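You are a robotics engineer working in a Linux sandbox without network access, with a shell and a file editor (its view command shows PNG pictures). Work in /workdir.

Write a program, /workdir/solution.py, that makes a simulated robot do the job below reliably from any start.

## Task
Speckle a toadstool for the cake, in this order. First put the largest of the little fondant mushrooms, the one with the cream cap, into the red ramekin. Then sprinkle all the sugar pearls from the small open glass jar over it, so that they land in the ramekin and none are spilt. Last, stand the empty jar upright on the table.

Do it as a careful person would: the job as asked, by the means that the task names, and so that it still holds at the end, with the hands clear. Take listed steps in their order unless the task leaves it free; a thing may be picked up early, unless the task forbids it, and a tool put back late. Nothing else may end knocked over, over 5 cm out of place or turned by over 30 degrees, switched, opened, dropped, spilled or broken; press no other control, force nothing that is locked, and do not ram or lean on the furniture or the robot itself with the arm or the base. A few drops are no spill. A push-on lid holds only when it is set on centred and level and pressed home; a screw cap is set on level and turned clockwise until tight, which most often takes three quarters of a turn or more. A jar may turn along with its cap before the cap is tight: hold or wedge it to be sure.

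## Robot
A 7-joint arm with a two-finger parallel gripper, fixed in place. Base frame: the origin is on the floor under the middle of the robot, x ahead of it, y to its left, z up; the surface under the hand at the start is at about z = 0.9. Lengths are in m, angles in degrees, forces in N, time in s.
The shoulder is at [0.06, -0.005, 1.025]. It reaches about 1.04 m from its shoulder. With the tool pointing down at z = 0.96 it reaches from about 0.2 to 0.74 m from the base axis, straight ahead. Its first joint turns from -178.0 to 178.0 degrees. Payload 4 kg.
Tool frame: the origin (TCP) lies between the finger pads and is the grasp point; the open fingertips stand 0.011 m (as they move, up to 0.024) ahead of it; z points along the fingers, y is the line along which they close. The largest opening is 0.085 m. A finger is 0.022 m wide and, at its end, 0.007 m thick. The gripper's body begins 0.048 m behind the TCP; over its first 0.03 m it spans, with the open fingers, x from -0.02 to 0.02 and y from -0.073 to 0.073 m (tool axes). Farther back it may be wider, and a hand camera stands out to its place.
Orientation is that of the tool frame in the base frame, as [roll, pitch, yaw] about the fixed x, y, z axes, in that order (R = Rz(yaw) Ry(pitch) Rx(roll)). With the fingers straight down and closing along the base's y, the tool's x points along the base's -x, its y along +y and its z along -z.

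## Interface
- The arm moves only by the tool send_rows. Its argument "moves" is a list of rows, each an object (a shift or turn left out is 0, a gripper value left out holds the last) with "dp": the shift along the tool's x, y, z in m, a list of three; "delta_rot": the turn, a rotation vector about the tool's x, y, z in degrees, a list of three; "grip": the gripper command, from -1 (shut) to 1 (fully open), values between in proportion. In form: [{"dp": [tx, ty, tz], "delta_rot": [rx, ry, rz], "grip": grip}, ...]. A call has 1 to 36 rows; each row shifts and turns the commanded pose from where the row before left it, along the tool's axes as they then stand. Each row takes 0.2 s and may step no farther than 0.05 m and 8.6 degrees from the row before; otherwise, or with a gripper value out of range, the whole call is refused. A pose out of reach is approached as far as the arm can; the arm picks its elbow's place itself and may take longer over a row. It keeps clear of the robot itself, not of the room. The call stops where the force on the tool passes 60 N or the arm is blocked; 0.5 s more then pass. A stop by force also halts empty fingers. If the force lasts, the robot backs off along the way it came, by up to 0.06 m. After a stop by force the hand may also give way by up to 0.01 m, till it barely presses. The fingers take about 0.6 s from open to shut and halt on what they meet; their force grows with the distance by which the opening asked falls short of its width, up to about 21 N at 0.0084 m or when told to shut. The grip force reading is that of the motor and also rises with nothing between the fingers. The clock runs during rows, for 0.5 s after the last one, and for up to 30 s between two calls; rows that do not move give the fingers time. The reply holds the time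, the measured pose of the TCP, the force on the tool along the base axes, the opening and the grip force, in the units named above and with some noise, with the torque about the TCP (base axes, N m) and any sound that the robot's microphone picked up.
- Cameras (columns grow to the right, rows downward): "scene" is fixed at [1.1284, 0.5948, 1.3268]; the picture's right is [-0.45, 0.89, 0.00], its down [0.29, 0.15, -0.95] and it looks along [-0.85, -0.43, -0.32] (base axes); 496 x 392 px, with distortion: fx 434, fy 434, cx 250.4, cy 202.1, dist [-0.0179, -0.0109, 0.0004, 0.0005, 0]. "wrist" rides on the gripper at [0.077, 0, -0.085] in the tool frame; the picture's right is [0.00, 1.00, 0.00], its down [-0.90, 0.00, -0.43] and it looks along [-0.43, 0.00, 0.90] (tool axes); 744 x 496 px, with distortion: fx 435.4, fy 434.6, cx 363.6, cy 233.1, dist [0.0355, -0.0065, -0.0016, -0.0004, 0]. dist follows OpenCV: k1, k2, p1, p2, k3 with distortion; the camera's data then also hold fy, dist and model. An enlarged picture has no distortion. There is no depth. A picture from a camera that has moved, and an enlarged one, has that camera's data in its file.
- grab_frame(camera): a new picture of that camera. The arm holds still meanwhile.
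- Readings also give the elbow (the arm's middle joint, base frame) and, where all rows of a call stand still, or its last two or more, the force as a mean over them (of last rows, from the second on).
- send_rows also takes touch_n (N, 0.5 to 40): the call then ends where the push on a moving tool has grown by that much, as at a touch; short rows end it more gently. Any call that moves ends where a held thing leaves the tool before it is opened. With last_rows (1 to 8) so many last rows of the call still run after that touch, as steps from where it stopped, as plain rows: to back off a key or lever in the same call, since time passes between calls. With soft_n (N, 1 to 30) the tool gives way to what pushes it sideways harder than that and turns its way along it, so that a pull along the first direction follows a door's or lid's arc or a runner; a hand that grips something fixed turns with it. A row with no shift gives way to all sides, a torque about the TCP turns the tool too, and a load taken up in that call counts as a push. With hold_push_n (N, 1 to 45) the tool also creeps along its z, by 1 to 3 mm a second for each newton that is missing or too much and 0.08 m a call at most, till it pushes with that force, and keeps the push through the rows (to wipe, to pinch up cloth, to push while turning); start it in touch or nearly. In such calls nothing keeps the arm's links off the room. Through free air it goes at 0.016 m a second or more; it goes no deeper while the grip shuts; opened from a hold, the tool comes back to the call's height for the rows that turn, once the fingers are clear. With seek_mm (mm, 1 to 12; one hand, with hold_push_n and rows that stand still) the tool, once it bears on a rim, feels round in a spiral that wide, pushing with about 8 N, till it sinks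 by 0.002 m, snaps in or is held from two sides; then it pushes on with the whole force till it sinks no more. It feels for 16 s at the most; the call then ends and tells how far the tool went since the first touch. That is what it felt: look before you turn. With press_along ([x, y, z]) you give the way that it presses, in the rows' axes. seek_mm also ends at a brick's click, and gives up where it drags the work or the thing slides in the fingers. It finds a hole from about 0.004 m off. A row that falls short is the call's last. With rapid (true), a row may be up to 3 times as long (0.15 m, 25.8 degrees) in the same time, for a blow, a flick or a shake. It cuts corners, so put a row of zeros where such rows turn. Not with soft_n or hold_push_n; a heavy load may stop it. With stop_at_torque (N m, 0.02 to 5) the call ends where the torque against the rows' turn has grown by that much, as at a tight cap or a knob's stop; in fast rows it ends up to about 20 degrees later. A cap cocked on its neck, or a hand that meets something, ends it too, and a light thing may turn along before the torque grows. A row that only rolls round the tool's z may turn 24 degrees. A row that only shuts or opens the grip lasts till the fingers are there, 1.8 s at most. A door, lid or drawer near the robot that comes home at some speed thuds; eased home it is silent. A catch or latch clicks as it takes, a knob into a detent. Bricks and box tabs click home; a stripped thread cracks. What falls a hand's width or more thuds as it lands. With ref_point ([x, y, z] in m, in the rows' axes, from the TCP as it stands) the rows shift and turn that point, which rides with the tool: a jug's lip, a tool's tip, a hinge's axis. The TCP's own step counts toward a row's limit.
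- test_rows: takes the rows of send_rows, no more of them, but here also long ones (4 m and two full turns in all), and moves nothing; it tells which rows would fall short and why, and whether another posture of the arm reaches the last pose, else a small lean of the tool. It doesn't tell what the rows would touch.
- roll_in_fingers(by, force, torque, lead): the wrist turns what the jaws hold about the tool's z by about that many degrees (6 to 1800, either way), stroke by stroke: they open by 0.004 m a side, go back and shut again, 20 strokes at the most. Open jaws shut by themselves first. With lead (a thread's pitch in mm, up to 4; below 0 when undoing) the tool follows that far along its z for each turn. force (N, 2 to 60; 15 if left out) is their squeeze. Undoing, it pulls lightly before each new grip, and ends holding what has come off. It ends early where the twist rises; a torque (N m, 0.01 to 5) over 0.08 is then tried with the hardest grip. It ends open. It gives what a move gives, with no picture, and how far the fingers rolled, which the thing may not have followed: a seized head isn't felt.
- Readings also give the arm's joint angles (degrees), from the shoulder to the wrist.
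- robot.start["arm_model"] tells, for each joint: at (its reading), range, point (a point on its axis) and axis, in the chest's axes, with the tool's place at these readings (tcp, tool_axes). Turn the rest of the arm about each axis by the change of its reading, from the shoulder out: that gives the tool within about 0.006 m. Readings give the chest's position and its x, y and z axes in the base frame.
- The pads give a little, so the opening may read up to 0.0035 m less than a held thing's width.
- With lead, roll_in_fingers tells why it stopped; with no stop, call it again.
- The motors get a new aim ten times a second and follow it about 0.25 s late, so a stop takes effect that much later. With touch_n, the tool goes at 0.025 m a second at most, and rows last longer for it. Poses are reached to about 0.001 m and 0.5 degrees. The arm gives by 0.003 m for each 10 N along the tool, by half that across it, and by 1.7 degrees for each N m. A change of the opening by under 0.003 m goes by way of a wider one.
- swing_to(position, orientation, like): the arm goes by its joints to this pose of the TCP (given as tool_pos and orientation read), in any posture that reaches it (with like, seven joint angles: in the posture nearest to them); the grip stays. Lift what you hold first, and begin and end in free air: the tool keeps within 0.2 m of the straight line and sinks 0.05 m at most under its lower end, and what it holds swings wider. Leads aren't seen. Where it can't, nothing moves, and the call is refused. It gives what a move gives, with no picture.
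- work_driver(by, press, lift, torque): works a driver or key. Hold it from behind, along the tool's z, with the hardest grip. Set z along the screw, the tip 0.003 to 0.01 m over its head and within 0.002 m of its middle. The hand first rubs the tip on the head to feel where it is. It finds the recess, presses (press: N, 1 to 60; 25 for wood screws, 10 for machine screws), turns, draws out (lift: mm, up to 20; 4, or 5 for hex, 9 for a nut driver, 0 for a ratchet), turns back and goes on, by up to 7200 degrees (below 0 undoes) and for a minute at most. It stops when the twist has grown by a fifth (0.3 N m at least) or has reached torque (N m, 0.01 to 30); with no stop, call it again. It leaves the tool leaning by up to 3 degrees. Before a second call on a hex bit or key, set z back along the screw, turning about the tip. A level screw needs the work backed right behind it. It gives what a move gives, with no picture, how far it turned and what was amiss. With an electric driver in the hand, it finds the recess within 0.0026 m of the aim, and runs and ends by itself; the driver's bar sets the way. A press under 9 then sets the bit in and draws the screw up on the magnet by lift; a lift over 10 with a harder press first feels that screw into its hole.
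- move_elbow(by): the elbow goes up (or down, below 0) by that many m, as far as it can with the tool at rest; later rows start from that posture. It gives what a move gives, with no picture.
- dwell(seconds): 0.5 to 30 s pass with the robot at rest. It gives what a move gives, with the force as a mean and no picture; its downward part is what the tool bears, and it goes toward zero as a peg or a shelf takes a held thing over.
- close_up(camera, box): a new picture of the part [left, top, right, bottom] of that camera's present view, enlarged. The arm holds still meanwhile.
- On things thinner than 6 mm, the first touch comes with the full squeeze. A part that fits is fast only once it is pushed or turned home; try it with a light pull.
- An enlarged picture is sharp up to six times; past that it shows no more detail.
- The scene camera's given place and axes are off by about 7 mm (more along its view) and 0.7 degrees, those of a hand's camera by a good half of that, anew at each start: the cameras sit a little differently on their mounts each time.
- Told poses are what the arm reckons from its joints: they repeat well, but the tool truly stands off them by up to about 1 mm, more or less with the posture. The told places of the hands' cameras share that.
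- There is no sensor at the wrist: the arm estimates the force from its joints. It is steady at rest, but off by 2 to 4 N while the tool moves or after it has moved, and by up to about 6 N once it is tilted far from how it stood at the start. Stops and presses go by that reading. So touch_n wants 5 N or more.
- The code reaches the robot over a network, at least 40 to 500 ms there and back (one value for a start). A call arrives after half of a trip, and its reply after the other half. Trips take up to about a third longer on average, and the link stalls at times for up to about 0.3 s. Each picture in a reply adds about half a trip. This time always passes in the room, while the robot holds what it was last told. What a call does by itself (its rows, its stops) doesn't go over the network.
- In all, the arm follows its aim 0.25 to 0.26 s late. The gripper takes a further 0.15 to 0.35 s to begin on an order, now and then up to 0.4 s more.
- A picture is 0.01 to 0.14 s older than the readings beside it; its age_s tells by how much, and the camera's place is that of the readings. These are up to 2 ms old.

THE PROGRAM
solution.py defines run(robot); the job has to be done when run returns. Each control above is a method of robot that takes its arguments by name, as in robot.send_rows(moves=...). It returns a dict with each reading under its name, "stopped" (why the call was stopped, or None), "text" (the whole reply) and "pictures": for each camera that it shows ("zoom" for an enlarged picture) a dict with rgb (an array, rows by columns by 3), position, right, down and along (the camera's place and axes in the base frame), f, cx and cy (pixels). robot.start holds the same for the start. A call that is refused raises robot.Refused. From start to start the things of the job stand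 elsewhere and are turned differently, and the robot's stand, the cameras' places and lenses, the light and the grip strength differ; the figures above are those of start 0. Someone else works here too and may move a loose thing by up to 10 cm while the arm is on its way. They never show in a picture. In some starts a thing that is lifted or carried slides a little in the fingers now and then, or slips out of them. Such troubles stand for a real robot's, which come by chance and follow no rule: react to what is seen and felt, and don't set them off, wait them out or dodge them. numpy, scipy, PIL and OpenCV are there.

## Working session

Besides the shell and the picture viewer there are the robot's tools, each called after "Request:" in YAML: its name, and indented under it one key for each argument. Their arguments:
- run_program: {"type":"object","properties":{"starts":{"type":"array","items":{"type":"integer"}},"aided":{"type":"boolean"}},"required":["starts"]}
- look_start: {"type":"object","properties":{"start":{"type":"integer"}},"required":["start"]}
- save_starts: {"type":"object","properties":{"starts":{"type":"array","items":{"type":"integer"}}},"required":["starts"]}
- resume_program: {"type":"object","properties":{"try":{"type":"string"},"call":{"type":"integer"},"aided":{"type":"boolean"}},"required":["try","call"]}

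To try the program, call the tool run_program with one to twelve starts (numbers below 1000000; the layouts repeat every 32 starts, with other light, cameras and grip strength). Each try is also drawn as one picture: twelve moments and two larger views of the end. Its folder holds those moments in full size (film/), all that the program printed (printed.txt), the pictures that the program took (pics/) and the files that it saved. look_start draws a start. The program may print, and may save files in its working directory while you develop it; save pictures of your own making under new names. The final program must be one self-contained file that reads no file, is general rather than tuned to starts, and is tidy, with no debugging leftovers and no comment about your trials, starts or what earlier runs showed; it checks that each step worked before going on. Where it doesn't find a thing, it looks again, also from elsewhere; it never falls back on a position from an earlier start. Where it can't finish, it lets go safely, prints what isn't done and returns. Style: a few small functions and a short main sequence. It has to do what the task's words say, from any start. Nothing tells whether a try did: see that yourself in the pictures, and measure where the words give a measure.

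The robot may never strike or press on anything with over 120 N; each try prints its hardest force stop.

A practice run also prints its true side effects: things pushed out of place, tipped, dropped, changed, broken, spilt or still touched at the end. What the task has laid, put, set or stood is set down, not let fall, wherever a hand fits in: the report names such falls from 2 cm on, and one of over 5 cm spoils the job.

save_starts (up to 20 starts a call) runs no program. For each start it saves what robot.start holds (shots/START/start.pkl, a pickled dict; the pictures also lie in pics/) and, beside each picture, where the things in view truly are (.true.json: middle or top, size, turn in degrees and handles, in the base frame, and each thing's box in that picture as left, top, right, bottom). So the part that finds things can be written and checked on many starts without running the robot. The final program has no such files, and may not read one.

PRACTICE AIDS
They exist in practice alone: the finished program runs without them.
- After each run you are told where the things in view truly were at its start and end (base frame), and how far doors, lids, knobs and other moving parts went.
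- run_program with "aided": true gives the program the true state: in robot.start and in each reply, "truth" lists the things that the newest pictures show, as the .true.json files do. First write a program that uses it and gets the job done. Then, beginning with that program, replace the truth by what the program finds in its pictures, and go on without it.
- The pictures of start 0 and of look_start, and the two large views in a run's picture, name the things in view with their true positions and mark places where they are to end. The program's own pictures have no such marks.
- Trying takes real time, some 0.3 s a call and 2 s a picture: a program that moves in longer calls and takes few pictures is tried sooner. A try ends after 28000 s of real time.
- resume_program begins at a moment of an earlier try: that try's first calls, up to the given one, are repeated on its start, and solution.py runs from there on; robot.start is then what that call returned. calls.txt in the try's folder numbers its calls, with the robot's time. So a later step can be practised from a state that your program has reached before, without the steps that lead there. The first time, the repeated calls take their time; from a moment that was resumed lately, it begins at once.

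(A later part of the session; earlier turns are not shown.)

Request:
run_program:
  starts: [1056,1057,1058,1059,1060,1062,1063,1064,1065,1066,1067,1068]
  aided: false

```text
start 1056: the program ran to its end; ended at 260 s after 161 calls; force stops 0; side effects: none; picture: runs/070_start1056/film.png
truly, at the start (base frame, m): fondant mushroom middle [0.506, 0.098, 0.913], turned -150.0 degrees; ramekin middle [0.572, 0.466, 0.923], turned 166.0 degrees; open jar of sugar pearls middle [0.298, 0.066, 0.942], turned 45.0 degrees; work table top [0.509, 0.467, 0.9], turned 135.0 degrees; chocolatey teaspoon middle [0.395, 0.185, 0.924], turned 119.0 degrees; ganache lump middle [0.347, 0.196, 0.921], turned -173.0 degrees; paint plate middle [0.341, 0.265, 0.91], turned 135.0 degrees; unpainted meringue drop middle [0.224, 0.334, 0.91], turned 131.0 degrees; white chocolate chunk middle [0.181, 0.179, 0.906], turned 147.0 degrees; unpainted meringue drop middle [0.241, 0.375, 0.909], turned 146.0 degrees; wide paintbrush middle [0.214, 0.353, 0.909], turned 63.0 degrees; white chocolate button middle [0.556, 0.141, 0.904], turned 135.0 degrees; fondant mushroom middle [0.56, 0.118, 0.908], turned -39.0 degrees; fine paintbrush middle [0.49, 0.049, 0.904], turned -170.0 degrees; unpainted meringue mushroom cap middle [0.297, 0.44, 0.91], turned 137.0 degrees; white chocolate button middle [0.571, 0.138, 0.904], turned 135.0 degrees
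truly, at the end (base frame, m): fondant mushroom middle [0.665, 0.497, 0.921], turned -136.0 degrees; ramekin middle [0.658, 0.497, 0.923], turned 166.0 degrees; open jar of sugar pearls middle [0.682, 0.376, 0.942], turned 13.0 degrees; work table top [0.509, 0.467, 0.9], turned 135.0 degrees; unpainted meringue drop middle [0.383, 0.504, 0.909], turned 144.0 degrees; unpainted meringue mushroom cap middle [0.38, 0.544, 0.91], turned 133.0 degrees; cling film scrap middle [0.638, 0.202, 0.903], its own corners [[0.68, 0.218, 0.906], [0.603, 0.232, 0.901], [0.598, 0.185, 0.907], [0.671, 0.172, 0.907]], 92% lying open; unpainted meringue drop middle [0.344, 0.469, 0.909], turned 144.0 degrees; unpainted meringue mushroom cap middle [0.338, 0.52, 0.911], turned 139.0 degrees; white chocolate button middle [0.581, 0.167, 0.904], turned 135.0 degrees; meringue stem middle [0.312, 0.487, 0.908], turned 137.0 degrees; unpainted meringue mushroom cap middle [0.297, 0.44, 0.91], turned 137.0 degrees; unpainted meringue drop middle [0.331, 0.564, 0.91], turned 145.0 degrees; paint plate middle [0.341, 0.265, 0.91], turned 135.0 degrees; chocolatey teaspoon middle [0.395, 0.185, 0.924], turned 119.0 degrees; white chocolate button middle [0.556, 0.141, 0.904], turned 135.0 degrees
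truly, parts that move: phone side button slides from 0 (shut) to 1 (open) mm: -0 at the start, -0 to -0 on the way, -0 at the end; blue plunger slides from 0 (shut) to 5 (open) mm: -0 at the start, -0 to -0 on the way, -0 at the end

start 1057: the program ran to its end; ended at 249 s after 157 calls; force stops 0; side effects: none; picture: runs/070_start1057/film.png
truly, at the start (base frame, m): fondant mushroom middle [0.577, 0.027, 0.913], turned -150.0 degrees; ramekin middle [0.681, 0.269, 0.923], turned -39.0 degrees; open jar of sugar pearls middle [0.361, -0.003, 0.942], turned 23.0 degrees; work table top [0.58, 0.396, 0.9], turned 135.0 degrees; unpainted meringue drop middle [0.261, 0.304, 0.912], turned 143.0 degrees; pink painted meringue drop middle [0.217, 0.304, 0.912], turned 131.0 degrees; wide paintbrush middle [0.284, 0.283, 0.909], turned 63.0 degrees; meringue stem middle [0.209, 0.276, 0.909], turned 141.0 degrees; unpainted meringue drop middle [0.295, 0.263, 0.91], turned 131.0 degrees; unpainted meringue drop middle [0.224, 0.333, 0.91], turned 137.0 degrees; unpainted meringue drop middle [0.311, 0.305, 0.909], turned 146.0 degrees; yellow painted meringue drop middle [0.171, 0.305, 0.915], turned 138.0 degrees; unpainted meringue drop middle [0.293, 0.348, 0.909], turned 147.0 degrees; meringue stem middle [0.277, 0.356, 0.906], turned 139.0 degrees; unpainted meringue drop middle [0.22, 0.363, 0.908], turned 130.0 degrees; meringue stem middle [0.16, 0.344, 0.909], turned 129.0 degrees
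truly, at the end (base frame, m): fondant mushroom middle [0.685, 0.262, 0.921], turned -151.0 degrees; ramekin middle [0.681, 0.269, 0.923], turned -39.0 degrees; open jar of sugar pearls middle [0.615, 0.168, 0.942], turned 10.0 degrees; work table top [0.58, 0.396, 0.9], turned 135.0 degrees; chocolatey teaspoon middle [0.466, 0.115, 0.924], turned 119.0 degrees; white chocolate button middle [0.652, 0.096, 0.904], turned 135.0 degrees; cling film scrap middle [0.709, 0.132, 0.903], its own corners [[0.751, 0.147, 0.905], [0.674, 0.161, 0.901], [0.669, 0.114, 0.907], [0.742, 0.101, 0.907]], 92% lying open; white chocolate button middle [0.627, 0.071, 0.904], turned 135.0 degrees; paint plate middle [0.412, 0.194, 0.91], turned 135.0 degrees; white chocolate button middle [0.642, 0.068, 0.904], turned 135.0 degrees; ganache lump middle [0.418, 0.125, 0.921], turned -173.0 degrees; fondant mushroom middle [0.631, 0.047, 0.908], turned -39.0 degrees; white chocolate button middle [0.659, 0.066, 0.904], turned 135.0 degrees; white chocolate button middle [0.673, 0.055, 0.904], turned 135.0 degrees; white chocolate button middle [0.67, 0.034, 0.904], turned 135.0 degrees; fondant mushroom middle [0.615, 0.014, 0.907], turned 155.0 degrees
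truly, parts that move: phone side button slides from 0 (shut) to 1 (open) mm: -0 at the start, -0 to -0 on the way, -0 at the end; blue plunger slides from 0 (shut) to 5 (open) mm: -0 at the start, -0 to -0 on the way, -0 at the end

start 1058: the program ran to its end; ended at 252 s after 147 calls; force stops 0; side effects: none; picture: runs/070_start1058/film.png
truly, at the start (base frame, m): fondant mushroom middle [0.506, 0.027, 0.913], turned -150.0 degrees; ramekin middle [0.628, 0.313, 0.923], turned 17.0 degrees; open jar of sugar pearls middle [0.315, -0.007, 0.942], turned 151.0 degrees; work table top [0.509, 0.396, 0.9], turned 135.0 degrees; wide paintbrush middle [0.214, 0.283, 0.909], turned 63.0 degrees; unpainted meringue drop middle [0.224, 0.263, 0.91], turned 131.0 degrees; unpainted meringue drop middle [0.241, 0.305, 0.909], turned 146.0 degrees; unpainted meringue drop middle [0.19, 0.304, 0.912], turned 143.0 degrees; unpainted meringue drop middle [0.222, 0.348, 0.909], turned 147.0 degrees; unpainted meringue mushroom cap middle [0.297, 0.37, 0.91], turned 137.0 degrees; meringue stem middle [0.206, 0.356, 0.906], turned 139.0 degrees; pink painted meringue drop middle [0.146, 0.304, 0.912], turned 131.0 degrees; paint plate middle [0.341, 0.194, 0.91], turned 135.0 degrees; unpainted meringue drop middle [0.153, 0.333, 0.91], turned 137.0 degrees; meringue stem middle [0.138, 0.276, 0.909], turned 141.0 degrees; unpainted meringue drop middle [0.243, 0.394, 0.908], turned 129.0 degrees
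truly, at the end (base frame, m): fondant mushroom middle [0.632, 0.307, 0.921], turned -143.0 degrees; ramekin middle [0.628, 0.313, 0.923], turned 17.0 degrees; open jar of sugar pearls middle [0.763, 0.321, 0.942], turned 125.0 degrees; work table top [0.509, 0.396, 0.9], turned 135.0 degrees; cling film scrap middle [0.638, 0.132, 0.903], its own corners [[0.68, 0.147, 0.906], [0.603, 0.161, 0.901], [0.598, 0.114, 0.907], [0.671, 0.101, 0.907]], 92% lying open; white chocolate button middle [0.581, 0.096, 0.904], turned 135.0 degrees; chocolatey teaspoon middle [0.395, 0.115, 0.924], turned 119.0 degrees; white chocolate button middle [0.556, 0.071, 0.904], turned 135.0 degrees; white chocolate button middle [0.571, 0.068, 0.904], turned 135.0 degrees; paint plate middle [0.341, 0.194, 0.91], turned 135.0 degrees; white chocolate button middle [0.588, 0.066, 0.904], turned 135.0 degrees; fondant mushroom middle [0.56, 0.047, 0.908], turned -39.0 degrees; ganache lump middle [0.347, 0.125, 0.921], turned -173.0 degrees; white chocolate button middle [0.602, 0.055, 0.904], turned 135.0 degrees; unpainted meringue drop middle [0.383, 0.433, 0.909], turned 144.0 degrees; white chocolate button middle [0.599, 0.034, 0.904], turned 135.0 degrees
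truly, parts that move: phone side button slides from 0 (shut) to 1 (open) mm: -0 at the start, -0 to -0 on the way, -0 at the end; blue plunger slides from 0 (shut) to 5 (open) mm: -0 at the start, -0 to -0 on the way, -0 at the end

start 1059: the program ran to its end; ended at 259 s after 165 calls; force stops 0; side effects: none; picture: runs/070_start1059/film.png
truly, at the start (base frame, m): fondant mushroom middle [0.506, 0.027, 0.913], turned -150.0 degrees; ramekin middle [0.697, 0.389, 0.923], turned -40.0 degrees; open jar of sugar pearls middle [0.269, 0.033, 0.942], turned -151.0 degrees; work table top [0.509, 0.396, 0.9], turned 135.0 degrees; ganache lump middle [0.347, 0.125, 0.921], turned -173.0 degrees; chocolatey teaspoon middle [0.395, 0.115, 0.924], turned 119.0 degrees; fine paintbrush middle [0.49, -0.022, 0.904], turned -170.0 degrees; paint plate middle [0.341, 0.194, 0.91], turned 135.0 degrees; fondant mushroom middle [0.545, 0.014, 0.907], turned 155.0 degrees; fondant mushroom middle [0.56, 0.047, 0.908], turned -39.0 degrees; phone side button middle [0.466, -0.138, 0.905], slid to -0.0 (shut 0.0, open 0.001); white chocolate button middle [0.556, 0.071, 0.904], turned 135.0 degrees; blue plunger middle [0.607, 0.007, 0.931], slid to -0.0 (shut 0.0, open 0.005); white chocolate button middle [0.571, 0.068, 0.904], turned 135.0 degrees; white chocolate chunk middle [0.181, 0.109, 0.906], turned 147.0 degrees; fondant mushroom middle [0.592, -0.045, 0.91], turned -21.0 degrees
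truly, at the end (base frame, m): fondant mushroom middle [0.7, 0.385, 0.921], turned -145.0 degrees; ramekin middle [0.697, 0.389, 0.923], turned -40.0 degrees; open jar of sugar pearls middle [0.652, 0.277, 0.942], turned -176.0 degrees; work table top [0.509, 0.396, 0.9], turned 135.0 degrees; cling film scrap middle [0.638, 0.132, 0.903], its own corners [[0.68, 0.147, 0.906], [0.603, 0.161, 0.901], [0.598, 0.114, 0.907], [0.671, 0.101, 0.907]], 92% lying open; white chocolate button middle [0.581, 0.096, 0.904], turned 135.0 degrees; unpainted meringue drop middle [0.383, 0.433, 0.909], turned 144.0 degrees; unpainted meringue mushroom cap middle [0.38, 0.473, 0.91], turned 133.0 degrees; unpainted meringue drop middle [0.344, 0.399, 0.909], turned 144.0 degrees; fondant mushroom middle [0.56, 0.047, 0.908], turned -39.0 degrees; chocolatey teaspoon middle [0.395, 0.115, 0.924], turned 119.0 degrees; unpainted meringue mushroom cap middle [0.338, 0.449, 0.911], turned 139.0 degrees; paint plate middle [0.341, 0.194, 0.91], turned 135.0 degrees; meringue stem middle [0.312, 0.417, 0.908], turned 137.0 degrees; unpainted meringue mushroom cap middle [0.297, 0.37, 0.91], turned 137.0 degrees; baking paper sheet middle [0.706, 0.044, 0.9], its own corners [[0.955, 0.063, 0.9], [0.725, 0.293, 0.904], [0.456, 0.025, 0.9], [0.687, -0.206, 0.9]], 100% lying open
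truly, parts that move: phone side button slides from 0 (shut) to 1 (open) mm: -0 at the start, -0 to -0 on the way, -0 at the end; blue plunger slides from 0 (shut) to 5 (open) mm: -0 at the start, -0 to -0 on the way, -0 at the end

start 1060: the program ran to its end; ended at 207 s after 145 calls; force stops 0; side effects: none; picture: runs/070_start1060/film.png
truly, at the start (base frame, m): fondant mushroom middle [0.542, 0.062, 0.913], turned -150.0 degrees; ramekin middle [0.6, 0.369, 0.923], turned 98.0 degrees; open jar of sugar pearls middle [0.276, 0.073, 0.942], turned -54.0 degrees; work table top [0.544, 0.431, 0.9], turned 135.0 degrees; phone side button middle [0.502, -0.103, 0.905], slid to -0.0 (shut 0.0, open 0.001); fine paintbrush middle [0.526, 0.014, 0.904], turned -170.0 degrees; ganache lump middle [0.382, 0.16, 0.921], turned -173.0 degrees; chocolatey teaspoon middle [0.431, 0.15, 0.924], turned 119.0 degrees; phone middle [0.546, -0.118, 0.905], turned 128.0 degrees; fondant mushroom middle [0.58, 0.049, 0.907], turned 155.0 degrees; white chocolate chunk middle [0.216, 0.144, 0.906], turned 147.0 degrees; fondant mushroom middle [0.595, 0.083, 0.908], turned -39.0 degrees; fondant mushroom middle [0.628, -0.01, 0.91], turned -21.0 degrees; blue plunger middle [0.642, 0.042, 0.931], slid to -0.0 (shut 0.0, open 0.005); paint plate middle [0.376, 0.23, 0.91], turned 135.0 degrees; white chocolate button middle [0.591, 0.106, 0.904], turned 135.0 degrees
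truly, at the end (base frame, m): fondant mushroom middle [0.602, 0.364, 0.921], turned -139.0 degrees; ramekin middle [0.6, 0.369, 0.923], turned 98.0 degrees; open jar of sugar pearls middle [0.726, 0.36, 0.942], turned -102.0 degrees; work table top [0.544, 0.431, 0.9], turned 135.0 degrees; chocolatey teaspoon middle [0.431, 0.15, 0.924], turned 119.0 degrees; paint plate middle [0.376, 0.23, 0.91], turned 135.0 degrees; unpainted meringue drop middle [0.38, 0.434, 0.909], turned 144.0 degrees; ganache lump middle [0.382, 0.16, 0.921], turned -173.0 degrees; unpainted meringue drop middle [0.418, 0.468, 0.909], turned 144.0 degrees; unpainted meringue mushroom cap middle [0.333, 0.405, 0.91], turned 137.0 degrees; white chocolate button middle [0.617, 0.132, 0.904], turned 135.0 degrees; meringue stem middle [0.347, 0.452, 0.908], turned 137.0 degrees; cling film scrap middle [0.673, 0.167, 0.903], its own corners [[0.716, 0.183, 0.906], [0.639, 0.197, 0.901], [0.634, 0.149, 0.907], [0.707, 0.136, 0.907]], 92% lying open; white chocolate button middle [0.591, 0.106, 0.904], turned 135.0 degrees; unpainted meringue mushroom cap middle [0.415, 0.509, 0.91], turned 133.0 degrees; unpainted meringue mushroom cap middle [0.374, 0.485, 0.911], turned 139.0 degrees
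truly, parts that move: phone side button slides from 0 (shut) to 1 (open) mm: -0 at the start, -0 to -0 on the way, -0 at the end; blue plunger slides from 0 (shut) to 5 (open) mm: -0 at the start, -0 to -0 on the way, -0 at the end

start 1062: the program ran to its end; ended at 238 s after 154 calls; force stops 0; side effects: none; picture: runs/070_start1062/film.png
truly, at the start (base frame, m): fondant mushroom middle [0.542, -0.009, 0.913], turned -150.0 degrees; ramekin middle [0.515, 0.292, 0.923], turned -116.0 degrees; open jar of sugar pearls middle [0.366, -0.04, 0.942], turned 40.0 degrees; work table top [0.544, 0.361, 0.9], turned 135.0 degrees; chocolatey teaspoon middle [0.431, 0.079, 0.924], turned 119.0 degrees; ganache lump middle [0.382, 0.089, 0.921], turned -173.0 degrees; paint plate middle [0.376, 0.159, 0.91], turned 135.0 degrees; fine paintbrush middle [0.526, -0.057, 0.904], turned -170.0 degrees; fondant mushroom middle [0.595, 0.012, 0.908], turned -39.0 degrees; white chocolate button middle [0.591, 0.035, 0.904], turned 135.0 degrees; fondant mushroom middle [0.58, -0.021, 0.907], turned 155.0 degrees; white chocolate button middle [0.606, 0.032, 0.904], turned 135.0 degrees; white chocolate chunk middle [0.216, 0.073, 0.906], turned 147.0 degrees; white chocolate button middle [0.617, 0.061, 0.904], turned 135.0 degrees; blue plunger middle [0.642, -0.028, 0.931], slid to -0.0 (shut 0.0, open 0.005); white chocolate button middle [0.623, 0.03, 0.904], turned 135.0 degrees
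truly, at the end (base frame, m): fondant mushroom middle [0.52, 0.289, 0.921], turned -141.0 degrees; ramekin middle [0.515, 0.292, 0.923], turned -116.0 degrees; open jar of sugar pearls middle [0.614, 0.223, 0.942], turned 40.0 degrees; work table top [0.544, 0.361, 0.9], turned 135.0 degrees; paint plate middle [0.376, 0.159, 0.91], turned 135.0 degrees; chocolatey teaspoon middle [0.431, 0.079, 0.924], turned 119.0 degrees; ganache lump middle [0.382, 0.089, 0.921], turned -173.0 degrees; unpainted meringue mushroom cap middle [0.333, 0.334, 0.91], turned 137.0 degrees; unpainted meringue drop middle [0.38, 0.363, 0.909], turned 144.0 degrees; unpainted meringue drop middle [0.276, 0.269, 0.909], turned 146.0 degrees; unpainted meringue drop middle [0.418, 0.397, 0.909], turned 144.0 degrees; meringue stem middle [0.347, 0.381, 0.908], turned 137.0 degrees; wide paintbrush middle [0.249, 0.247, 0.909], turned 63.0 degrees; unpainted meringue mushroom cap middle [0.374, 0.414, 0.911], turned 139.0 degrees; unpainted meringue drop middle [0.225, 0.268, 0.912], turned 143.0 degrees; unpainted meringue mushroom cap middle [0.415, 0.438, 0.91], turned 133.0 degrees
truly, parts that move: blue plunger slides from 0 (shut) to 5 (open) mm: -0 at the start, -0 to -0 on the way, -0 at the end; phone side button slides from 0 (shut) to 1 (open) mm: -0 at the start, -0 to -0 on the way, -0 at the end

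start 1063: the program ran to its end; ended at 215 s after 155 calls; force stops 0; side effects: none; picture: runs/070_start1063/film.png
truly, at the start (base frame, m): fondant mushroom middle [0.506, 0.027, 0.913], turned -150.0 degrees; ramekin middle [0.52, 0.341, 0.923], turned -108.0 degrees; open jar of sugar pearls middle [0.288, 0.038, 0.942], turned 129.0 degrees; work table top [0.509, 0.396, 0.9], turned 135.0 degrees; unpainted meringue drop middle [0.124, 0.38, 0.912], turned 128.0 degrees; unpainted meringue drop middle [0.153, 0.333, 0.91], turned 137.0 degrees; unpainted meringue drop middle [0.149, 0.363, 0.908], turned 130.0 degrees; yellow painted meringue drop middle [0.1, 0.305, 0.915], turned 138.0 degrees; meringue stem middle [0.09, 0.344, 0.909], turned 129.0 degrees; pink painted meringue drop middle [0.146, 0.304, 0.912], turned 131.0 degrees; unpainted meringue drop middle [0.111, 0.412, 0.914], turned 138.0 degrees; unpainted meringue drop middle [0.153, 0.412, 0.911], turned 127.0 degrees; unpainted meringue drop middle [0.073, 0.398, 0.91], turned 144.0 degrees; unpainted meringue drop middle [0.19, 0.304, 0.912], turned 143.0 degrees; meringue stem middle [0.138, 0.276, 0.909], turned 141.0 degrees; meringue stem middle [0.206, 0.356, 0.906], turned 139.0 degrees
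truly, at the end (base frame, m): fondant mushroom middle [0.524, 0.336, 0.921], turned -140.0 degrees; ramekin middle [0.52, 0.341, 0.923], turned -108.0 degrees; open jar of sugar pearls middle [0.622, 0.268, 0.942], turned 108.0 degrees; work table top [0.509, 0.396, 0.9], turned 135.0 degrees; paint plate middle [0.341, 0.194, 0.91], turned 135.0 degrees; chocolatey teaspoon middle [0.395, 0.115, 0.924], turned 119.0 degrees; unpainted meringue drop middle [0.344, 0.399, 0.909], turned 144.0 degrees; ganache lump middle [0.347, 0.125, 0.921], turned -173.0 degrees; unpainted meringue mushroom cap middle [0.297, 0.37, 0.91], turned 137.0 degrees; unpainted meringue drop middle [0.383, 0.433, 0.909], turned 144.0 degrees; meringue stem middle [0.312, 0.417, 0.908], turned 137.0 degrees; unpainted meringue drop middle [0.241, 0.305, 0.909], turned 146.0 degrees; unpainted meringue mushroom cap middle [0.338, 0.449, 0.911], turned 139.0 degrees; unpainted meringue mushroom cap middle [0.38, 0.473, 0.91], turned 133.0 degrees; wide paintbrush middle [0.214, 0.283, 0.909], turned 63.0 degrees; unpainted meringue mushroom cap middle [0.273, 0.442, 0.91], turned 125.0 degrees
truly, parts that move: phone side button slides from 0 (shut) to 1 (open) mm: -0 at the start, -0 to -0 on the way, -0 at the end; blue plunger slides from 0 (shut) to 5 (open) mm: -0 at the start, -0 to -0 on the way, -0 at the end

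start 1064: the program ran to its end; ended at 231 s after 147 calls; force stops 0; side effects: none; picture: runs/070_start1064/film.png
truly, at the start (base frame, m): fondant mushroom middle [0.577, 0.027, 0.913], turned -150.0 degrees; ramekin middle [0.672, 0.252, 0.923], turned 147.0 degrees; open jar of sugar pearls middle [0.421, -0.078, 0.942], turned -48.0 degrees; work table top [0.58, 0.396, 0.9], turned 135.0 degrees; ganache lump middle [0.418, 0.125, 0.921], turned -173.0 degrees; chocolatey teaspoon middle [0.466, 0.115, 0.924], turned 119.0 degrees; white chocolate chunk middle [0.252, 0.109, 0.906], turned 147.0 degrees; paint plate middle [0.412, 0.194, 0.91], turned 135.0 degrees; fine paintbrush middle [0.561, -0.022, 0.904], turned -170.0 degrees; phone side button middle [0.537, -0.138, 0.905], slid to -0.0 (shut 0.0, open 0.001); fondant mushroom middle [0.615, 0.014, 0.907], turned 155.0 degrees; fondant mushroom middle [0.631, 0.047, 0.908], turned -39.0 degrees; white chocolate button middle [0.627, 0.071, 0.904], turned 135.0 degrees; unpainted meringue drop middle [0.295, 0.263, 0.91], turned 131.0 degrees; phone middle [0.581, -0.154, 0.905], turned 128.0 degrees; white chocolate button middle [0.642, 0.068, 0.904], turned 135.0 degrees
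truly, at the end (base frame, m): fondant mushroom middle [0.676, 0.248, 0.921], turned -151.0 degrees; ramekin middle [0.672, 0.252, 0.923], turned 147.0 degrees; open jar of sugar pearls middle [0.599, 0.153, 0.942], turned -39.0 degrees; work table top [0.58, 0.396, 0.9], turned 135.0 degrees; chocolatey teaspoon middle [0.466, 0.115, 0.924], turned 119.0 degrees; white chocolate button middle [0.652, 0.096, 0.904], turned 135.0 degrees; white chocolate button middle [0.627, 0.071, 0.904], turned 135.0 degrees; paint plate middle [0.412, 0.194, 0.91], turned 135.0 degrees; ganache lump middle [0.418, 0.125, 0.921], turned -173.0 degrees; cling film scrap middle [0.709, 0.132, 0.903], its own corners [[0.751, 0.147, 0.906], [0.674, 0.161, 0.901], [0.669, 0.114, 0.907], [0.742, 0.101, 0.907]], 92% lying open; white chocolate button middle [0.642, 0.068, 0.904], turned 135.0 degrees; fondant mushroom middle [0.631, 0.047, 0.908], turned -39.0 degrees; white chocolate button middle [0.659, 0.066, 0.904], turned 135.0 degrees; white chocolate button middle [0.673, 0.055, 0.904], turned 135.0 degrees; fondant mushroom middle [0.615, 0.014, 0.907], turned 155.0 degrees; white chocolate button middle [0.67, 0.034, 0.904], turned 135.0 degrees
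truly, parts that move: phone side button slides from 0 (shut) to 1 (open) mm: -0 at the start, -0 to -0 on the way, -0 at the end; blue plunger slides from 0 (shut) to 5 (open) mm: -0 at the start, -0 to -0 on the way, -0 at the end

start 1065: the program ran to its end; ended at 237 s after 152 calls; force stops 0; side effects: none; picture: runs/070_start1065/film.png
truly, at the start (base frame, m): fondant mushroom middle [0.542, 0.062, 0.913], turned -150.0 degrees; ramekin middle [0.544, 0.371, 0.923], turned 86.0 degrees; open jar of sugar pearls middle [0.322, 0.043, 0.942], turned 63.0 degrees; work table top [0.544, 0.431, 0.9], turned 135.0 degrees; unpainted meringue drop middle [0.276, 0.34, 0.909], turned 146.0 degrees; wide paintbrush middle [0.249, 0.318, 0.909], turned 63.0 degrees; unpainted meringue drop middle [0.26, 0.298, 0.91], turned 131.0 degrees; unpainted meringue mushroom cap middle [0.333, 0.405, 0.91], turned 137.0 degrees; unpainted meringue drop middle [0.257, 0.384, 0.909], turned 147.0 degrees; unpainted meringue drop middle [0.225, 0.339, 0.912], turned 143.0 degrees; meringue stem middle [0.242, 0.391, 0.906], turned 139.0 degrees; unpainted meringue drop middle [0.278, 0.429, 0.908], turned 129.0 degrees; unpainted meringue drop middle [0.38, 0.434, 0.909], turned 144.0 degrees; paint plate middle [0.376, 0.23, 0.91], turned 135.0 degrees; meringue stem middle [0.347, 0.452, 0.908], turned 137.0 degrees; unpainted meringue drop middle [0.244, 0.439, 0.912], turned 123.0 degrees
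truly, at the end (base frame, m): fondant mushroom middle [0.547, 0.368, 0.921], turned -140.0 degrees; ramekin middle [0.544, 0.371, 0.923], turned 86.0 degrees; open jar of sugar pearls middle [0.645, 0.3, 0.942], turned 43.0 degrees; work table top [0.544, 0.431, 0.9], turned 135.0 degrees; paint plate middle [0.376, 0.23, 0.91], turned 135.0 degrees; chocolatey teaspoon middle [0.431, 0.15, 0.924], turned 119.0 degrees; ganache lump middle [0.382, 0.16, 0.921], turned -173.0 degrees; unpainted meringue drop middle [0.38, 0.434, 0.909], turned 144.0 degrees; unpainted meringue mushroom cap middle [0.333, 0.405, 0.91], turned 137.0 degrees; unpainted meringue drop middle [0.418, 0.468, 0.909], turned 144.0 degrees; meringue stem middle [0.347, 0.452, 0.908], turned 137.0 degrees; unpainted meringue drop middle [0.276, 0.34, 0.909], turned 146.0 degrees; unpainted meringue mushroom cap middle [0.374, 0.485, 0.911], turned 139.0 degrees; wide paintbrush middle [0.249, 0.318, 0.909], turned 63.0 degrees; unpainted meringue mushroom cap middle [0.415, 0.509, 0.91], turned 133.0 degrees; unpainted meringue mushroom cap middle [0.308, 0.478, 0.91], turned 125.0 degrees
truly, parts that move: phone side button slides from 0 (shut) to 1 (open) mm: -0 at the start, -0 to -0 on the way, -0 at the end; blue plunger slides from 0 (shut) to 5 (open) mm: -0 at the start, -0 to -0 on the way, -0 at the end

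start 1066: the program ran to its end; ended at 207 s after 147 calls; force stops 0; side effects: none; picture: runs/070_start1066/film.png
truly, at the start (base frame, m): fondant mushroom middle [0.506, -0.044, 0.913], turned -150.0 degrees; ramekin middle [0.521, 0.337, 0.923], turned -161.0 degrees; open jar of sugar pearls middle [0.514, 0.091, 0.942], turned 134.0 degrees; work table top [0.509, 0.325, 0.9], turned 135.0 degrees; ganache lump middle [0.347, 0.054, 0.921], turned -173.0 degrees; chocolatey teaspoon middle [0.395, 0.044, 0.924], turned 119.0 degrees; paint plate middle [0.341, 0.124, 0.91], turned 135.0 degrees; fine paintbrush middle [0.49, -0.092, 0.904], turned -170.0 degrees; fondant mushroom middle [0.56, -0.024, 0.908], turned -39.0 degrees; fondant mushroom middle [0.545, -0.057, 0.907], turned 155.0 degrees; white chocolate button middle [0.556, 0.0, 0.904], turned 135.0 degrees; white chocolate chunk middle [0.181, 0.038, 0.906], turned 147.0 degrees; white chocolate button middle [0.571, -0.003, 0.904], turned 135.0 degrees; blue plunger middle [0.607, -0.064, 0.931], slid to -0.0 (shut 0.0, open 0.005); white chocolate button middle [0.581, 0.026, 0.904], turned 135.0 degrees; white chocolate button middle [0.588, -0.005, 0.904], turned 135.0 degrees
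truly, at the end (base frame, m): fondant mushroom middle [0.525, 0.333, 0.921], turned -136.0 degrees; ramekin middle [0.521, 0.337, 0.923], turned -161.0 degrees; open jar of sugar pearls middle [0.623, 0.27, 0.942], turned 131.0 degrees; work table top [0.509, 0.325, 0.9], turned 135.0 degrees; unpainted meringue drop middle [0.383, 0.362, 0.909], turned 144.0 degrees; unpainted meringue drop middle [0.344, 0.328, 0.909], turned 144.0 degrees; unpainted meringue mushroom cap middle [0.297, 0.299, 0.91], turned 137.0 degrees; unpainted meringue mushroom cap middle [0.38, 0.403, 0.91], turned 133.0 degrees; unpainted meringue mushroom cap middle [0.338, 0.379, 0.911], turned 139.0 degrees; paint plate middle [0.341, 0.124, 0.91], turned 135.0 degrees; unpainted meringue drop middle [0.331, 0.423, 0.91], turned 145.0 degrees; unpainted meringue mushroom cap middle [0.273, 0.372, 0.91], turned 125.0 degrees; unpainted meringue drop middle [0.308, 0.417, 0.91], turned 143.0 degrees; chocolatey teaspoon middle [0.395, 0.044, 0.924], turned 119.0 degrees; wide paintbrush middle [0.214, 0.212, 0.909], turned 63.0 degrees; ganache lump middle [0.347, 0.054, 0.921], turned -173.0 degrees
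truly, parts that move: blue plunger slides from 0 (shut) to 5 (open) mm: -0 at the start, -0 to -0 on the way, -0 at the end; phone side button slides from 0 (shut) to 1 (open) mm: -0 at the start, -0 to -0 on the way, -0 at the end

start 1067: the program did not end by itself; ended at 123 s after 101 calls; force stops 0; side effects: none; picture: runs/070_start1067/film.png
truly, at the start (base frame, m): fondant mushroom middle [0.506, -0.044, 0.913], turned -150.0 degrees; ramekin middle [0.543, 0.264, 0.923], turned 145.0 degrees; open jar of sugar pearls middle [0.246, -0.031, 0.942], turned 9.0 degrees; ganache lump middle [0.347, 0.054, 0.921], turned -173.0 degrees; fine paintbrush middle [0.49, -0.092, 0.904], turned -170.0 degrees; chocolatey teaspoon middle [0.395, 0.044, 0.924], turned 119.0 degrees; phone side button middle [0.466, -0.209, 0.905], slid to -0.0 (shut 0.0, open 0.001); fondant mushroom middle [0.545, -0.057, 0.907], turned 155.0 degrees; phone middle [0.511, -0.225, 0.905], turned 128.0 degrees; fondant mushroom middle [0.56, -0.024, 0.908], turned -39.0 degrees; blue plunger middle [0.607, -0.064, 0.931], slid to -0.0 (shut 0.0, open 0.005); fondant mushroom middle [0.592, -0.116, 0.91], turned -21.0 degrees; paint plate middle [0.341, 0.124, 0.91], turned 135.0 degrees; white chocolate button middle [0.556, 0.0, 0.904], turned 135.0 degrees; white chocolate chunk middle [0.181, 0.038, 0.906], turned 147.0 degrees; white chocolate button middle [0.571, -0.003, 0.904], turned 135.0 degrees
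truly, at the end (base frame, m): ramekin middle [0.543, 0.264, 0.923], turned 145.0 degrees; open jar of sugar pearls middle [0.246, -0.031, 0.942], turned 9.0 degrees; unpainted meringue drop middle [0.224, 0.192, 0.91], turned 131.0 degrees; wide paintbrush middle [0.214, 0.212, 0.909], turned 63.0 degrees; unpainted meringue drop middle [0.241, 0.234, 0.909], turned 146.0 degrees; unpainted meringue drop middle [0.19, 0.233, 0.912], turned 143.0 degrees; paint plate middle [0.341, 0.124, 0.91], turned 135.0 degrees; unpainted meringue drop middle [0.222, 0.278, 0.909], turned 147.0 degrees; meringue stem middle [0.138, 0.205, 0.909], turned 141.0 degrees; pink painted meringue drop middle [0.146, 0.233, 0.912], turned 131.0 degrees; ganache lump middle [0.347, 0.054, 0.921], turned -173.0 degrees; meringue stem middle [0.206, 0.285, 0.906], turned 139.0 degrees; unpainted meringue drop middle [0.153, 0.262, 0.91], turned 137.0 degrees; unpainted meringue mushroom cap middle [0.297, 0.299, 0.91], turned 137.0 degrees; white chocolate chunk middle [0.181, 0.038, 0.906], turned 147.0 degrees; chocolatey teaspoon middle [0.395, 0.044, 0.924], turned 119.0 degrees
truly, parts that move: phone side button slides from 0 (shut) to 1 (open) mm: -0 at the start, -0 to -0 on the way, -0 at the end; blue plunger slides from 0 (shut) to 5 (open) mm: -0 at the start, -0 to -0 on the way, -0 at the end

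start 1068: the program ran to its end; ended at 267 s after 153 calls; force stops 0; side effects: none; picture: runs/070_start1068/film.png
truly, at the start (base frame, m): fondant mushroom middle [0.471, -0.009, 0.913], turned -150.0 degrees; ramekin middle [0.52, 0.187, 0.923], turned 148.0 degrees; open jar of sugar pearls middle [0.296, -0.093, 0.942], turned -56.0 degrees; work table top [0.474, 0.361, 0.9], turned 135.0 degrees; unpainted meringue drop middle [0.205, 0.269, 0.909], turned 146.0 degrees; unpainted meringue mushroom cap middle [0.262, 0.334, 0.91], turned 137.0 degrees; unpainted meringue drop middle [0.187, 0.313, 0.909], turned 147.0 degrees; wide paintbrush middle [0.178, 0.247, 0.909], turned 63.0 degrees; unpainted meringue drop middle [0.207, 0.358, 0.908], turned 129.0 degrees; meringue stem middle [0.171, 0.321, 0.906], turned 139.0 degrees; unpainted meringue drop middle [0.155, 0.268, 0.912], turned 143.0 degrees; unpainted meringue drop middle [0.189, 0.228, 0.91], turned 131.0 degrees; unpainted meringue drop middle [0.174, 0.369, 0.912], turned 123.0 degrees; meringue stem middle [0.276, 0.381, 0.908], turned 137.0 degrees; unpainted meringue drop middle [0.309, 0.363, 0.909], turned 144.0 degrees; unpainted meringue mushroom cap middle [0.237, 0.407, 0.91], turned 125.0 degrees
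truly, at the end (base frame, m): fondant mushroom middle [0.525, 0.182, 0.921], turned -152.0 degrees; ramekin middle [0.52, 0.187, 0.923], turned 148.0 degrees; open jar of sugar pearls middle [0.625, 0.253, 0.942], turned -44.0 degrees; work table top [0.474, 0.361, 0.9], turned 135.0 degrees; chocolatey teaspoon middle [0.36, 0.079, 0.924], turned 119.0 degrees; ganache lump middle [0.312, 0.089, 0.921], turned -173.0 degrees; paint plate middle [0.306, 0.159, 0.91], turned 135.0 degrees; white chocolate button middle [0.521, 0.035, 0.904], turned 135.0 degrees; white chocolate button middle [0.546, 0.061, 0.904], turned 135.0 degrees; fondant mushroom middle [0.525, 0.012, 0.908], turned -39.0 degrees; white chocolate button middle [0.536, 0.032, 0.904], turned 135.0 degrees; white chocolate button middle [0.553, 0.03, 0.904], turned 135.0 degrees; fondant mushroom middle [0.509, -0.021, 0.907], turned 155.0 degrees; cling film scrap middle [0.603, 0.096, 0.903], its own corners [[0.645, 0.112, 0.906], [0.568, 0.126, 0.901], [0.563, 0.078, 0.907], [0.636, 0.066, 0.907]], 92% lying open; white chocolate button middle [0.567, 0.02, 0.904], turned 135.0 degrees; fine paintbrush middle [0.455, -0.057, 0.904], turned -170.0 degrees
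truly, parts that move: phone side button slides from 0 (shut) to 1 (open) mm: -0 at the start, -0 to -0 on the way, -0 at the end; blue plunger slides from 0 (shut) to 5 (open) mm: -0 at the start, -0 to -0 on the way, -0 at the end
```

```bash
cd /workdir && ls runs/070_start1067 && cat runs/070_start1067/printed.txt && tail -15 runs/070_start1067/calls.txt | cut -c1-250; for d in runs/070_*; do echo "$d: $(cat $d/printed.txt | head -5 | cut -c1-200)"; done
```

```text
calls.txt
film
film.png
pics
printed.txt
solution.py
87 111.4 s grab_frame
88 113.0 s send_rows
89 113.1 s grab_frame
90 115.0 s send_rows
91 115.1 s grab_frame
92 116.3 s send_rows
93 116.5 s grab_frame
94 117.7 s send_rows
95 117.8 s grab_frame
96 120.0 s send_rows
97 120.1 s grab_frame
98 121.5 s send_rows
99 121.5 s grab_frame
100 122.9 s send_rows
101 123.0 s grab_frame
runs/070_start1056: 
runs/070_start1057: 
runs/070_start1058: 
runs/070_start1059: 
runs/070_start1060: 
runs/070_start1062: 
runs/070_start1063: 
runs/070_start1064: 
runs/070_start1065: 
runs/070_start1066: 
runs/070_start1067: 
runs/070_start1068: 
```

View /workdir/runs/070_start1067/film.png

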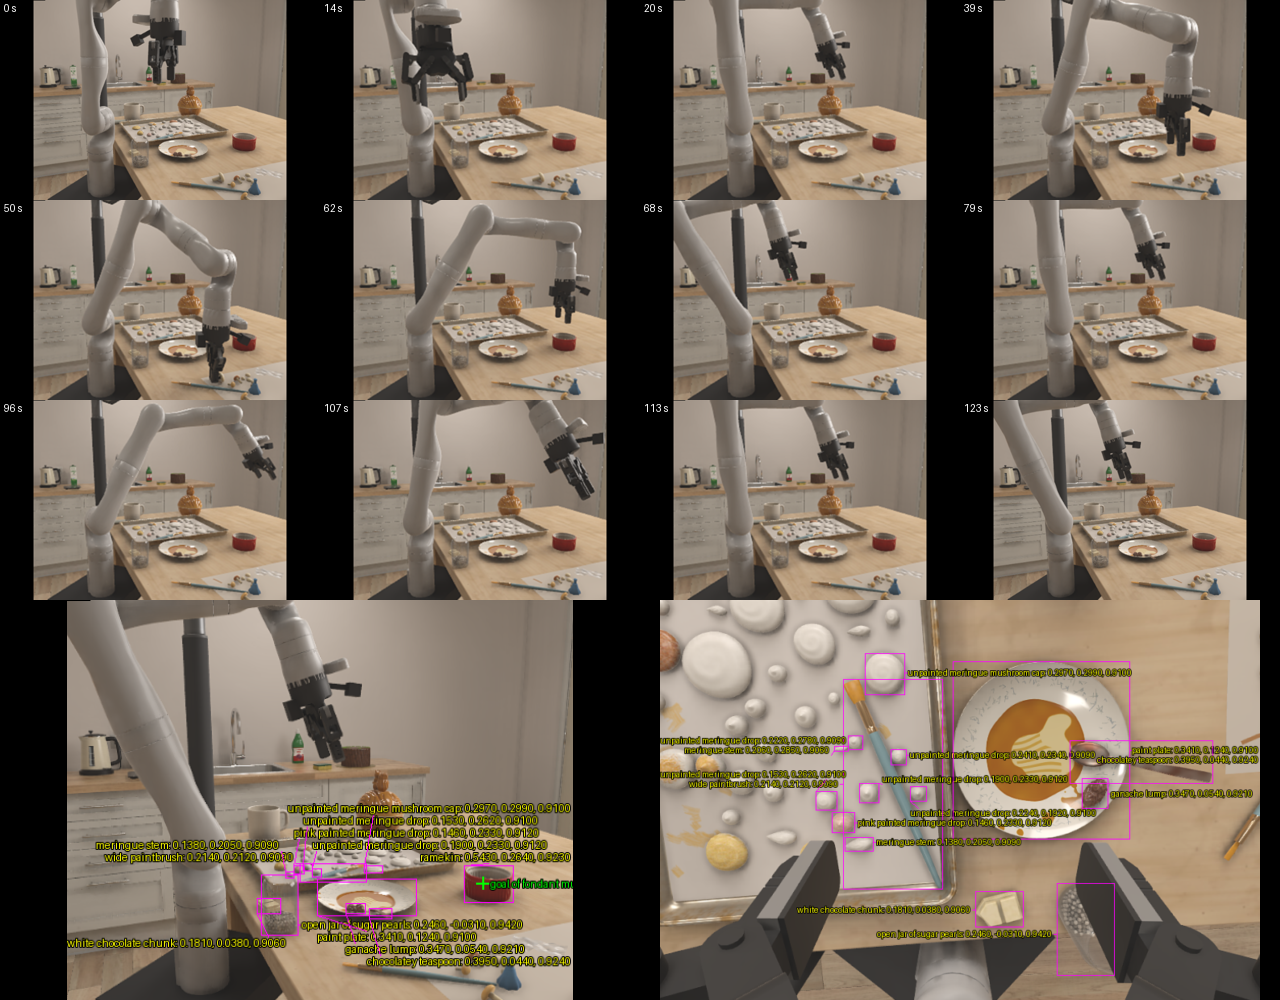

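```bash
cd /workdir && cat off.py | head -60; ls runs/070_start1067/pics | head -100 | tr '\n' ' '; sed -n 440,452p main.py; free -m; nproc; cat /sys/fs/cgroup/memory.max /sys/fs/cgroup/memory.peak /sys/fs/cgroup/memory.events 2>/dev/null; dmesg 2>/dev/null | tail -5
```

```text
import json,glob,cv2,numpy as np,importlib,sys
import main as M
from main import *
def load(f,cam,op=0.085):
    j=json.load(open(f[:-4]+'.json')); j['rgb']=cv2.imread(f)[...,::-1].copy(); return View(j,cam,op)
def pics(d): return sorted(glob.glob(d+'/pics/*_wrist.png'))[1:]
def score(thing,views,spot,within,skip=()):
    L={}
    def prof(fr,ev,arg):
        if ev=='return' and fr.f_code.co_name=='locate': L.update(fr.f_locals)
    sys.setprofile(prof)
    try: locate(thing,views,spot,within,-9,skip)
    finally: sys.setprofile(None)
    return np.round(L['spot'],4),L['yaw'],round(float(L['scores'].max()),2)
if __name__=='__main__':
    fs=pics('runs/067_start1049'); cam=Camera(); v=[load(f,cam) for f in fs[:12]]; cam.calibrate(v); print(cam.table_tints)
    print('first',score(MUSHROOM,v,*WORK_AREA))
    v2=[load(f,cam) for f in fs[15:32]]; t=np.array([.531,.351,.9])
    skip=[]
    for i in range(5):
        s=score(MUSHROOM,v2,*WORK_AREA,skip); print(s); skip.append(s[0])
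    print('true',score(MUSHROOM,v2,t,0.02))
    out=[]
    for w in v2:
        P=grid(t+0.012*UP,0.04,0.0004)
        if w.sample(w.clear,P)[100,100]>0.5:
            rgb=np.exp(w.sample(w.logs,P))-8; c=w.sample(cream(w),P); T=w.sample(w.tints(),P)
            print(score(MUSHROOM,[w],t,0.02),T[90:110,90:110].mean(axis=(0,1)).round(3),T[:20,:20].mean(axis=(0,1)).round(3))
            out.append(np.vstack([rgb[...,::-1],np.dstack([c*255]*3)]))
    cv2.imwrite('m.png',np.uint8(np.hstack(out).clip(0,255)))
000_scene.json 000_scene.png 000_wrist.json 000_wrist.png 003_wrist.json 003_wrist.png 005_wrist.json 005_wrist.png 007_wrist.json 007_wrist.png 010_wrist.json 010_wrist.png 012_wrist.json 012_wrist.png 014_wrist.json 014_wrist.png 017_wrist.json 017_wrist.png 019_wrist.json 019_wrist.png 021_wrist.json 021_wrist.png 024_wrist.json 024_wrist.png 026_wrist.json 026_wrist.png 028_wrist.json 028_wrist.png 031_wrist.json 031_wrist.png 043_wrist.json 043_wrist.png 050_wrist.json 050_wrist.png 055_wrist.json 055_wrist.png 057_wrist.json 057_wrist.png 059_wrist.json 059_wrist.png 062_wrist.json 062_wrist.png 064_wrist.json 064_wrist.png 066_wrist.json 066_wrist.png 069_wrist.json 069_wrist.png 071_wrist.json 071_wrist.png 073_wrist.json 073_wrist.png 076_wrist.json 076_wrist.png 078_wrist.json 078_wrist.png 080_wrist.json 080_wrist.png 083_wrist.json 083_wrist.png 085_wrist.json 085_wrist.png 087_wrist.json 087_wrist.png 090_wrist.json 090_wrist.png 092_wrist.json 092_wrist.png 094_wrist.json 094_wrist.png 097_wrist.json 097_wrist.png 099_wrist.json 099_wrist.png 101_wrist.json 101_wrist.png 103_wrist.json 103_wrist.png 106_wrist.json 106_wrist.png 108_wrist.json 108_wrist.png 110_wrist.json 110_wrist.png 112_wrist.json 112_wrist.png 115_wrist.json 115_wrist.png 117_wrist.json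 117_wrist.png 119_wrist.json 119_wrist.png 
    def survey_between(self, a, b):
        """Look more closely at the table between two spots."""
        spread = abs(bearing(a) - bearing(b)) / 2 + 12
        return self.sweep(np.linspace(0.72, 0.3, 4), (bearing(a) + bearing(b)) / 2, spread, 0.22)


def close_in(arm, thing, found, stand_off, least):
    """Go to the pose `stand_off(spot, yaw)` and look, until the thing is where it was expected."""
    for _ in range(4):
        arm.reach(stand_off(*found), step=0.03)
        expected, found = found[0], locate(thing, [arm.look()], found[0], 0.12, least)
        if apart(found[0], expected) < 0.006:
               total        used        free      shared  buff/cache   available
Mem:            3984         359        3524          13         324        3625
Swap:              0           0           0
2
```

```bash
cd /workdir && cat runs/070_start1067/calls.txt | tr '\n' ';' | cut -c1-3000; ls -la --time-style=full-iso runs/070_start1067 runs/070_start1066 runs/070_start1068 | cut -c1-120; ls -la --time-style=full-iso runs/070_start1067/pics | tail -4
```

```text
1 8.9 s swing_to;2 9.0 s grab_frame;3 10.8 s send_rows;4 10.8 s grab_frame;5 12.8 s send_rows;6 12.9 s grab_frame;7 14.5 s send_rows;8 14.6 s grab_frame;9 16.9 s send_rows;10 17.0 s grab_frame;11 18.6 s send_rows;12 18.6 s grab_frame;13 20.3 s send_rows;14 20.3 s grab_frame;15 22.7 s send_rows;16 22.8 s grab_frame;17 24.6 s send_rows;18 24.8 s grab_frame;19 27.3 s send_rows;20 27.4 s grab_frame;21 29.2 s send_rows;22 29.3 s grab_frame;23 31.1 s send_rows;24 31.1 s grab_frame;25 38.9 s send_rows;26 39.0 s grab_frame;27 41.3 s send_rows;28 42.5 s send_rows;29 44.0 s send_rows;30 45.2 s send_rows;31 46.4 s send_rows;32 47.5 s send_rows;33 49.6 s dwell;34 51.1 s send_rows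;35 53.9 s send_rows;36 53.9 s grab_frame;37 56.6 s send_rows;38 57.7 s send_rows;39 60.0 s send_rows;40 61.6 s send_rows;41 61.7 s grab_frame;42 62.7 s send_rows;43 64.3 s send_rows;44 67.9 s swing_to;45 68.0 s grab_frame;46 69.8 s send_rows;47 69.8 s grab_frame;48 71.7 s send_rows;49 71.7 s grab_frame;50 73.3 s send_rows;51 73.4 s grab_frame;52 75.8 s send_rows;53 75.8 s grab_frame;54 77.4 s send_rows;55 77.5 s grab_frame;56 79.3 s send_rows;57 79.3 s grab_frame;58 81.0 s send_rows;59 81.0 s grab_frame;60 83.6 s send_rows;61 83.6 s grab_frame;62 85.5 s send_rows;63 85.5 s grab_frame;64 87.3 s send_rows;65 87.4 s grab_frame;66 90.0 s send_rows;67 90.0 s grab_frame;68 95.8 s swing_to;69 95.9 s grab_frame;70 97.5 s send_rows;71 97.6 s grab_frame;72 99.2 s send_rows;73 99.2 s grab_frame;74 101.4 s send_rows;75 101.5 s grab_frame;76 103.2 s send_rows;77 103.3 s grab_frame;78 105.4 s send_rows;79 105.5 s grab_frame;80 106.9 s send_rows;81 107.0 s grab_frame;82 108.4 s send_rows;83 108.5 s grab_frame;84 109.9 s send_rows;85 109.9 s grab_frame;86 111.3 s send_rows;87 111.4 s grab_frame;88 113.0 s send_rows;89 113.1 s grab_frame;90 115.0 s send_rows;91 115.1 s grab_frame;92 116.3 s send_rows;93 116.5 s grab_frame;94 117.7 s send_rows;95 117.8 s grab_frame;96 120.0 s send_rows;97 120.1 s grab_frame;98 121.5 s send_rows;99 121.5 s grab_frame;100 122.9 s send_rows;101 123.0 s grab_frame;
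runs/070_start1066:
total 1284
drwxr-xr-x   4 agent agent    4096 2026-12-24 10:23:04.912379811 +0000 .
drwxr-xr-x 186 agent agent    4096 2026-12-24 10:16:31.464363217 +0000 ..
-rw-r--r--   1 agent agent    3098 1970-01-01 00:00:00.000000000 +0000 calls.txt
drwxr-xr-x   2 agent agent    4096 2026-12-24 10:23:04.892379811 +0000 film
-rw-r--r--   1 agent agent 1257250 1970-01-01 00:00:00.000000000 +0000 film.png
drwxr-xr-x   2 agent agent    4096 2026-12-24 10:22:50.356379198 +0000 pics
-rw-r--r--   1 agent agent       0 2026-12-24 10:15:18.047911905 +0000 printed.txt
-rw-r--r--   1 agent agent   36227 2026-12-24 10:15:17.754771956 +0000 solution.py

runs/070_start1067:
total 1336
drwxr-xr-x   4 agent agent    4096 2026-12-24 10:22:02.956377198 +0000 .
drwxr-xr-x 186 agent agent    4096 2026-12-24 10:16:31.464363217 +0000 ..
-rw-r--r--   1 agent agent    2076 1970-01-01 00:00:00.000000000 +0000 calls.txt
drwxr-xr-x   2 agent agent    4096 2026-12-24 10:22:02.944377198 +0000 film
-rw-r--r--   1 agent agent 1308875 1970-01-01 00:00:00.000000000 +0000 film.png
drwxr-xr-x   2 agent agent    4096 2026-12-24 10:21:43.316376370 +0000 pics
-rw-r--r--   1 agent agent       0 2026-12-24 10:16:31.805434641 +0000 printed.txt
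-rw-r--r--   1 agent agent   36227 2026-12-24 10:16:31.469113650 +0000 solution.py

runs/070_start1068:
total 1308
drwxr-xr-x   4 agent agent    4096 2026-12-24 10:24:30.284383412 +0000 .
drwxr-xr-x 186 agent agent    4096 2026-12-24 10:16:31.464363217 +0000 ..
-rw-r--r--   1 agent agent    3245 1970-01-01 00:00:00.000000000 +0000 calls.txt
drwxr-xr-x   2 agent agent    4096 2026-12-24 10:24:30.268383412 +0000 film
-rw-r--r--   1 agent agent 1281897 1970-01-01 00:00:00.000000000 +0000 film.png
drwxr-xr-x   2 agent agent    4096 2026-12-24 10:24:08.640382499 +0000 pics
-rw-r--r--   1 agent agent       0 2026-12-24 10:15:45.601058863 +0000 printed.txt
-rw-r--r--   1 agent agent   36227 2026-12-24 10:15:45.266060743 +0000 solution.py
-rw-r--r-- 1 agent agent    282 1970-01-01 00:00:00.000000000 +0000 117_wrist.json
-rw-r--r-- 1 agent agent 503979 1970-01-01 00:00:00.000000000 +0000 117_wrist.png
-rw-r--r-- 1 agent agent    281 1970-01-01 00:00:00.000000000 +0000 119_wrist.json
-rw-r--r-- 1 agent agent 492397 1970-01-01 00:00:00.000000000 +0000 119_wrist.png
```

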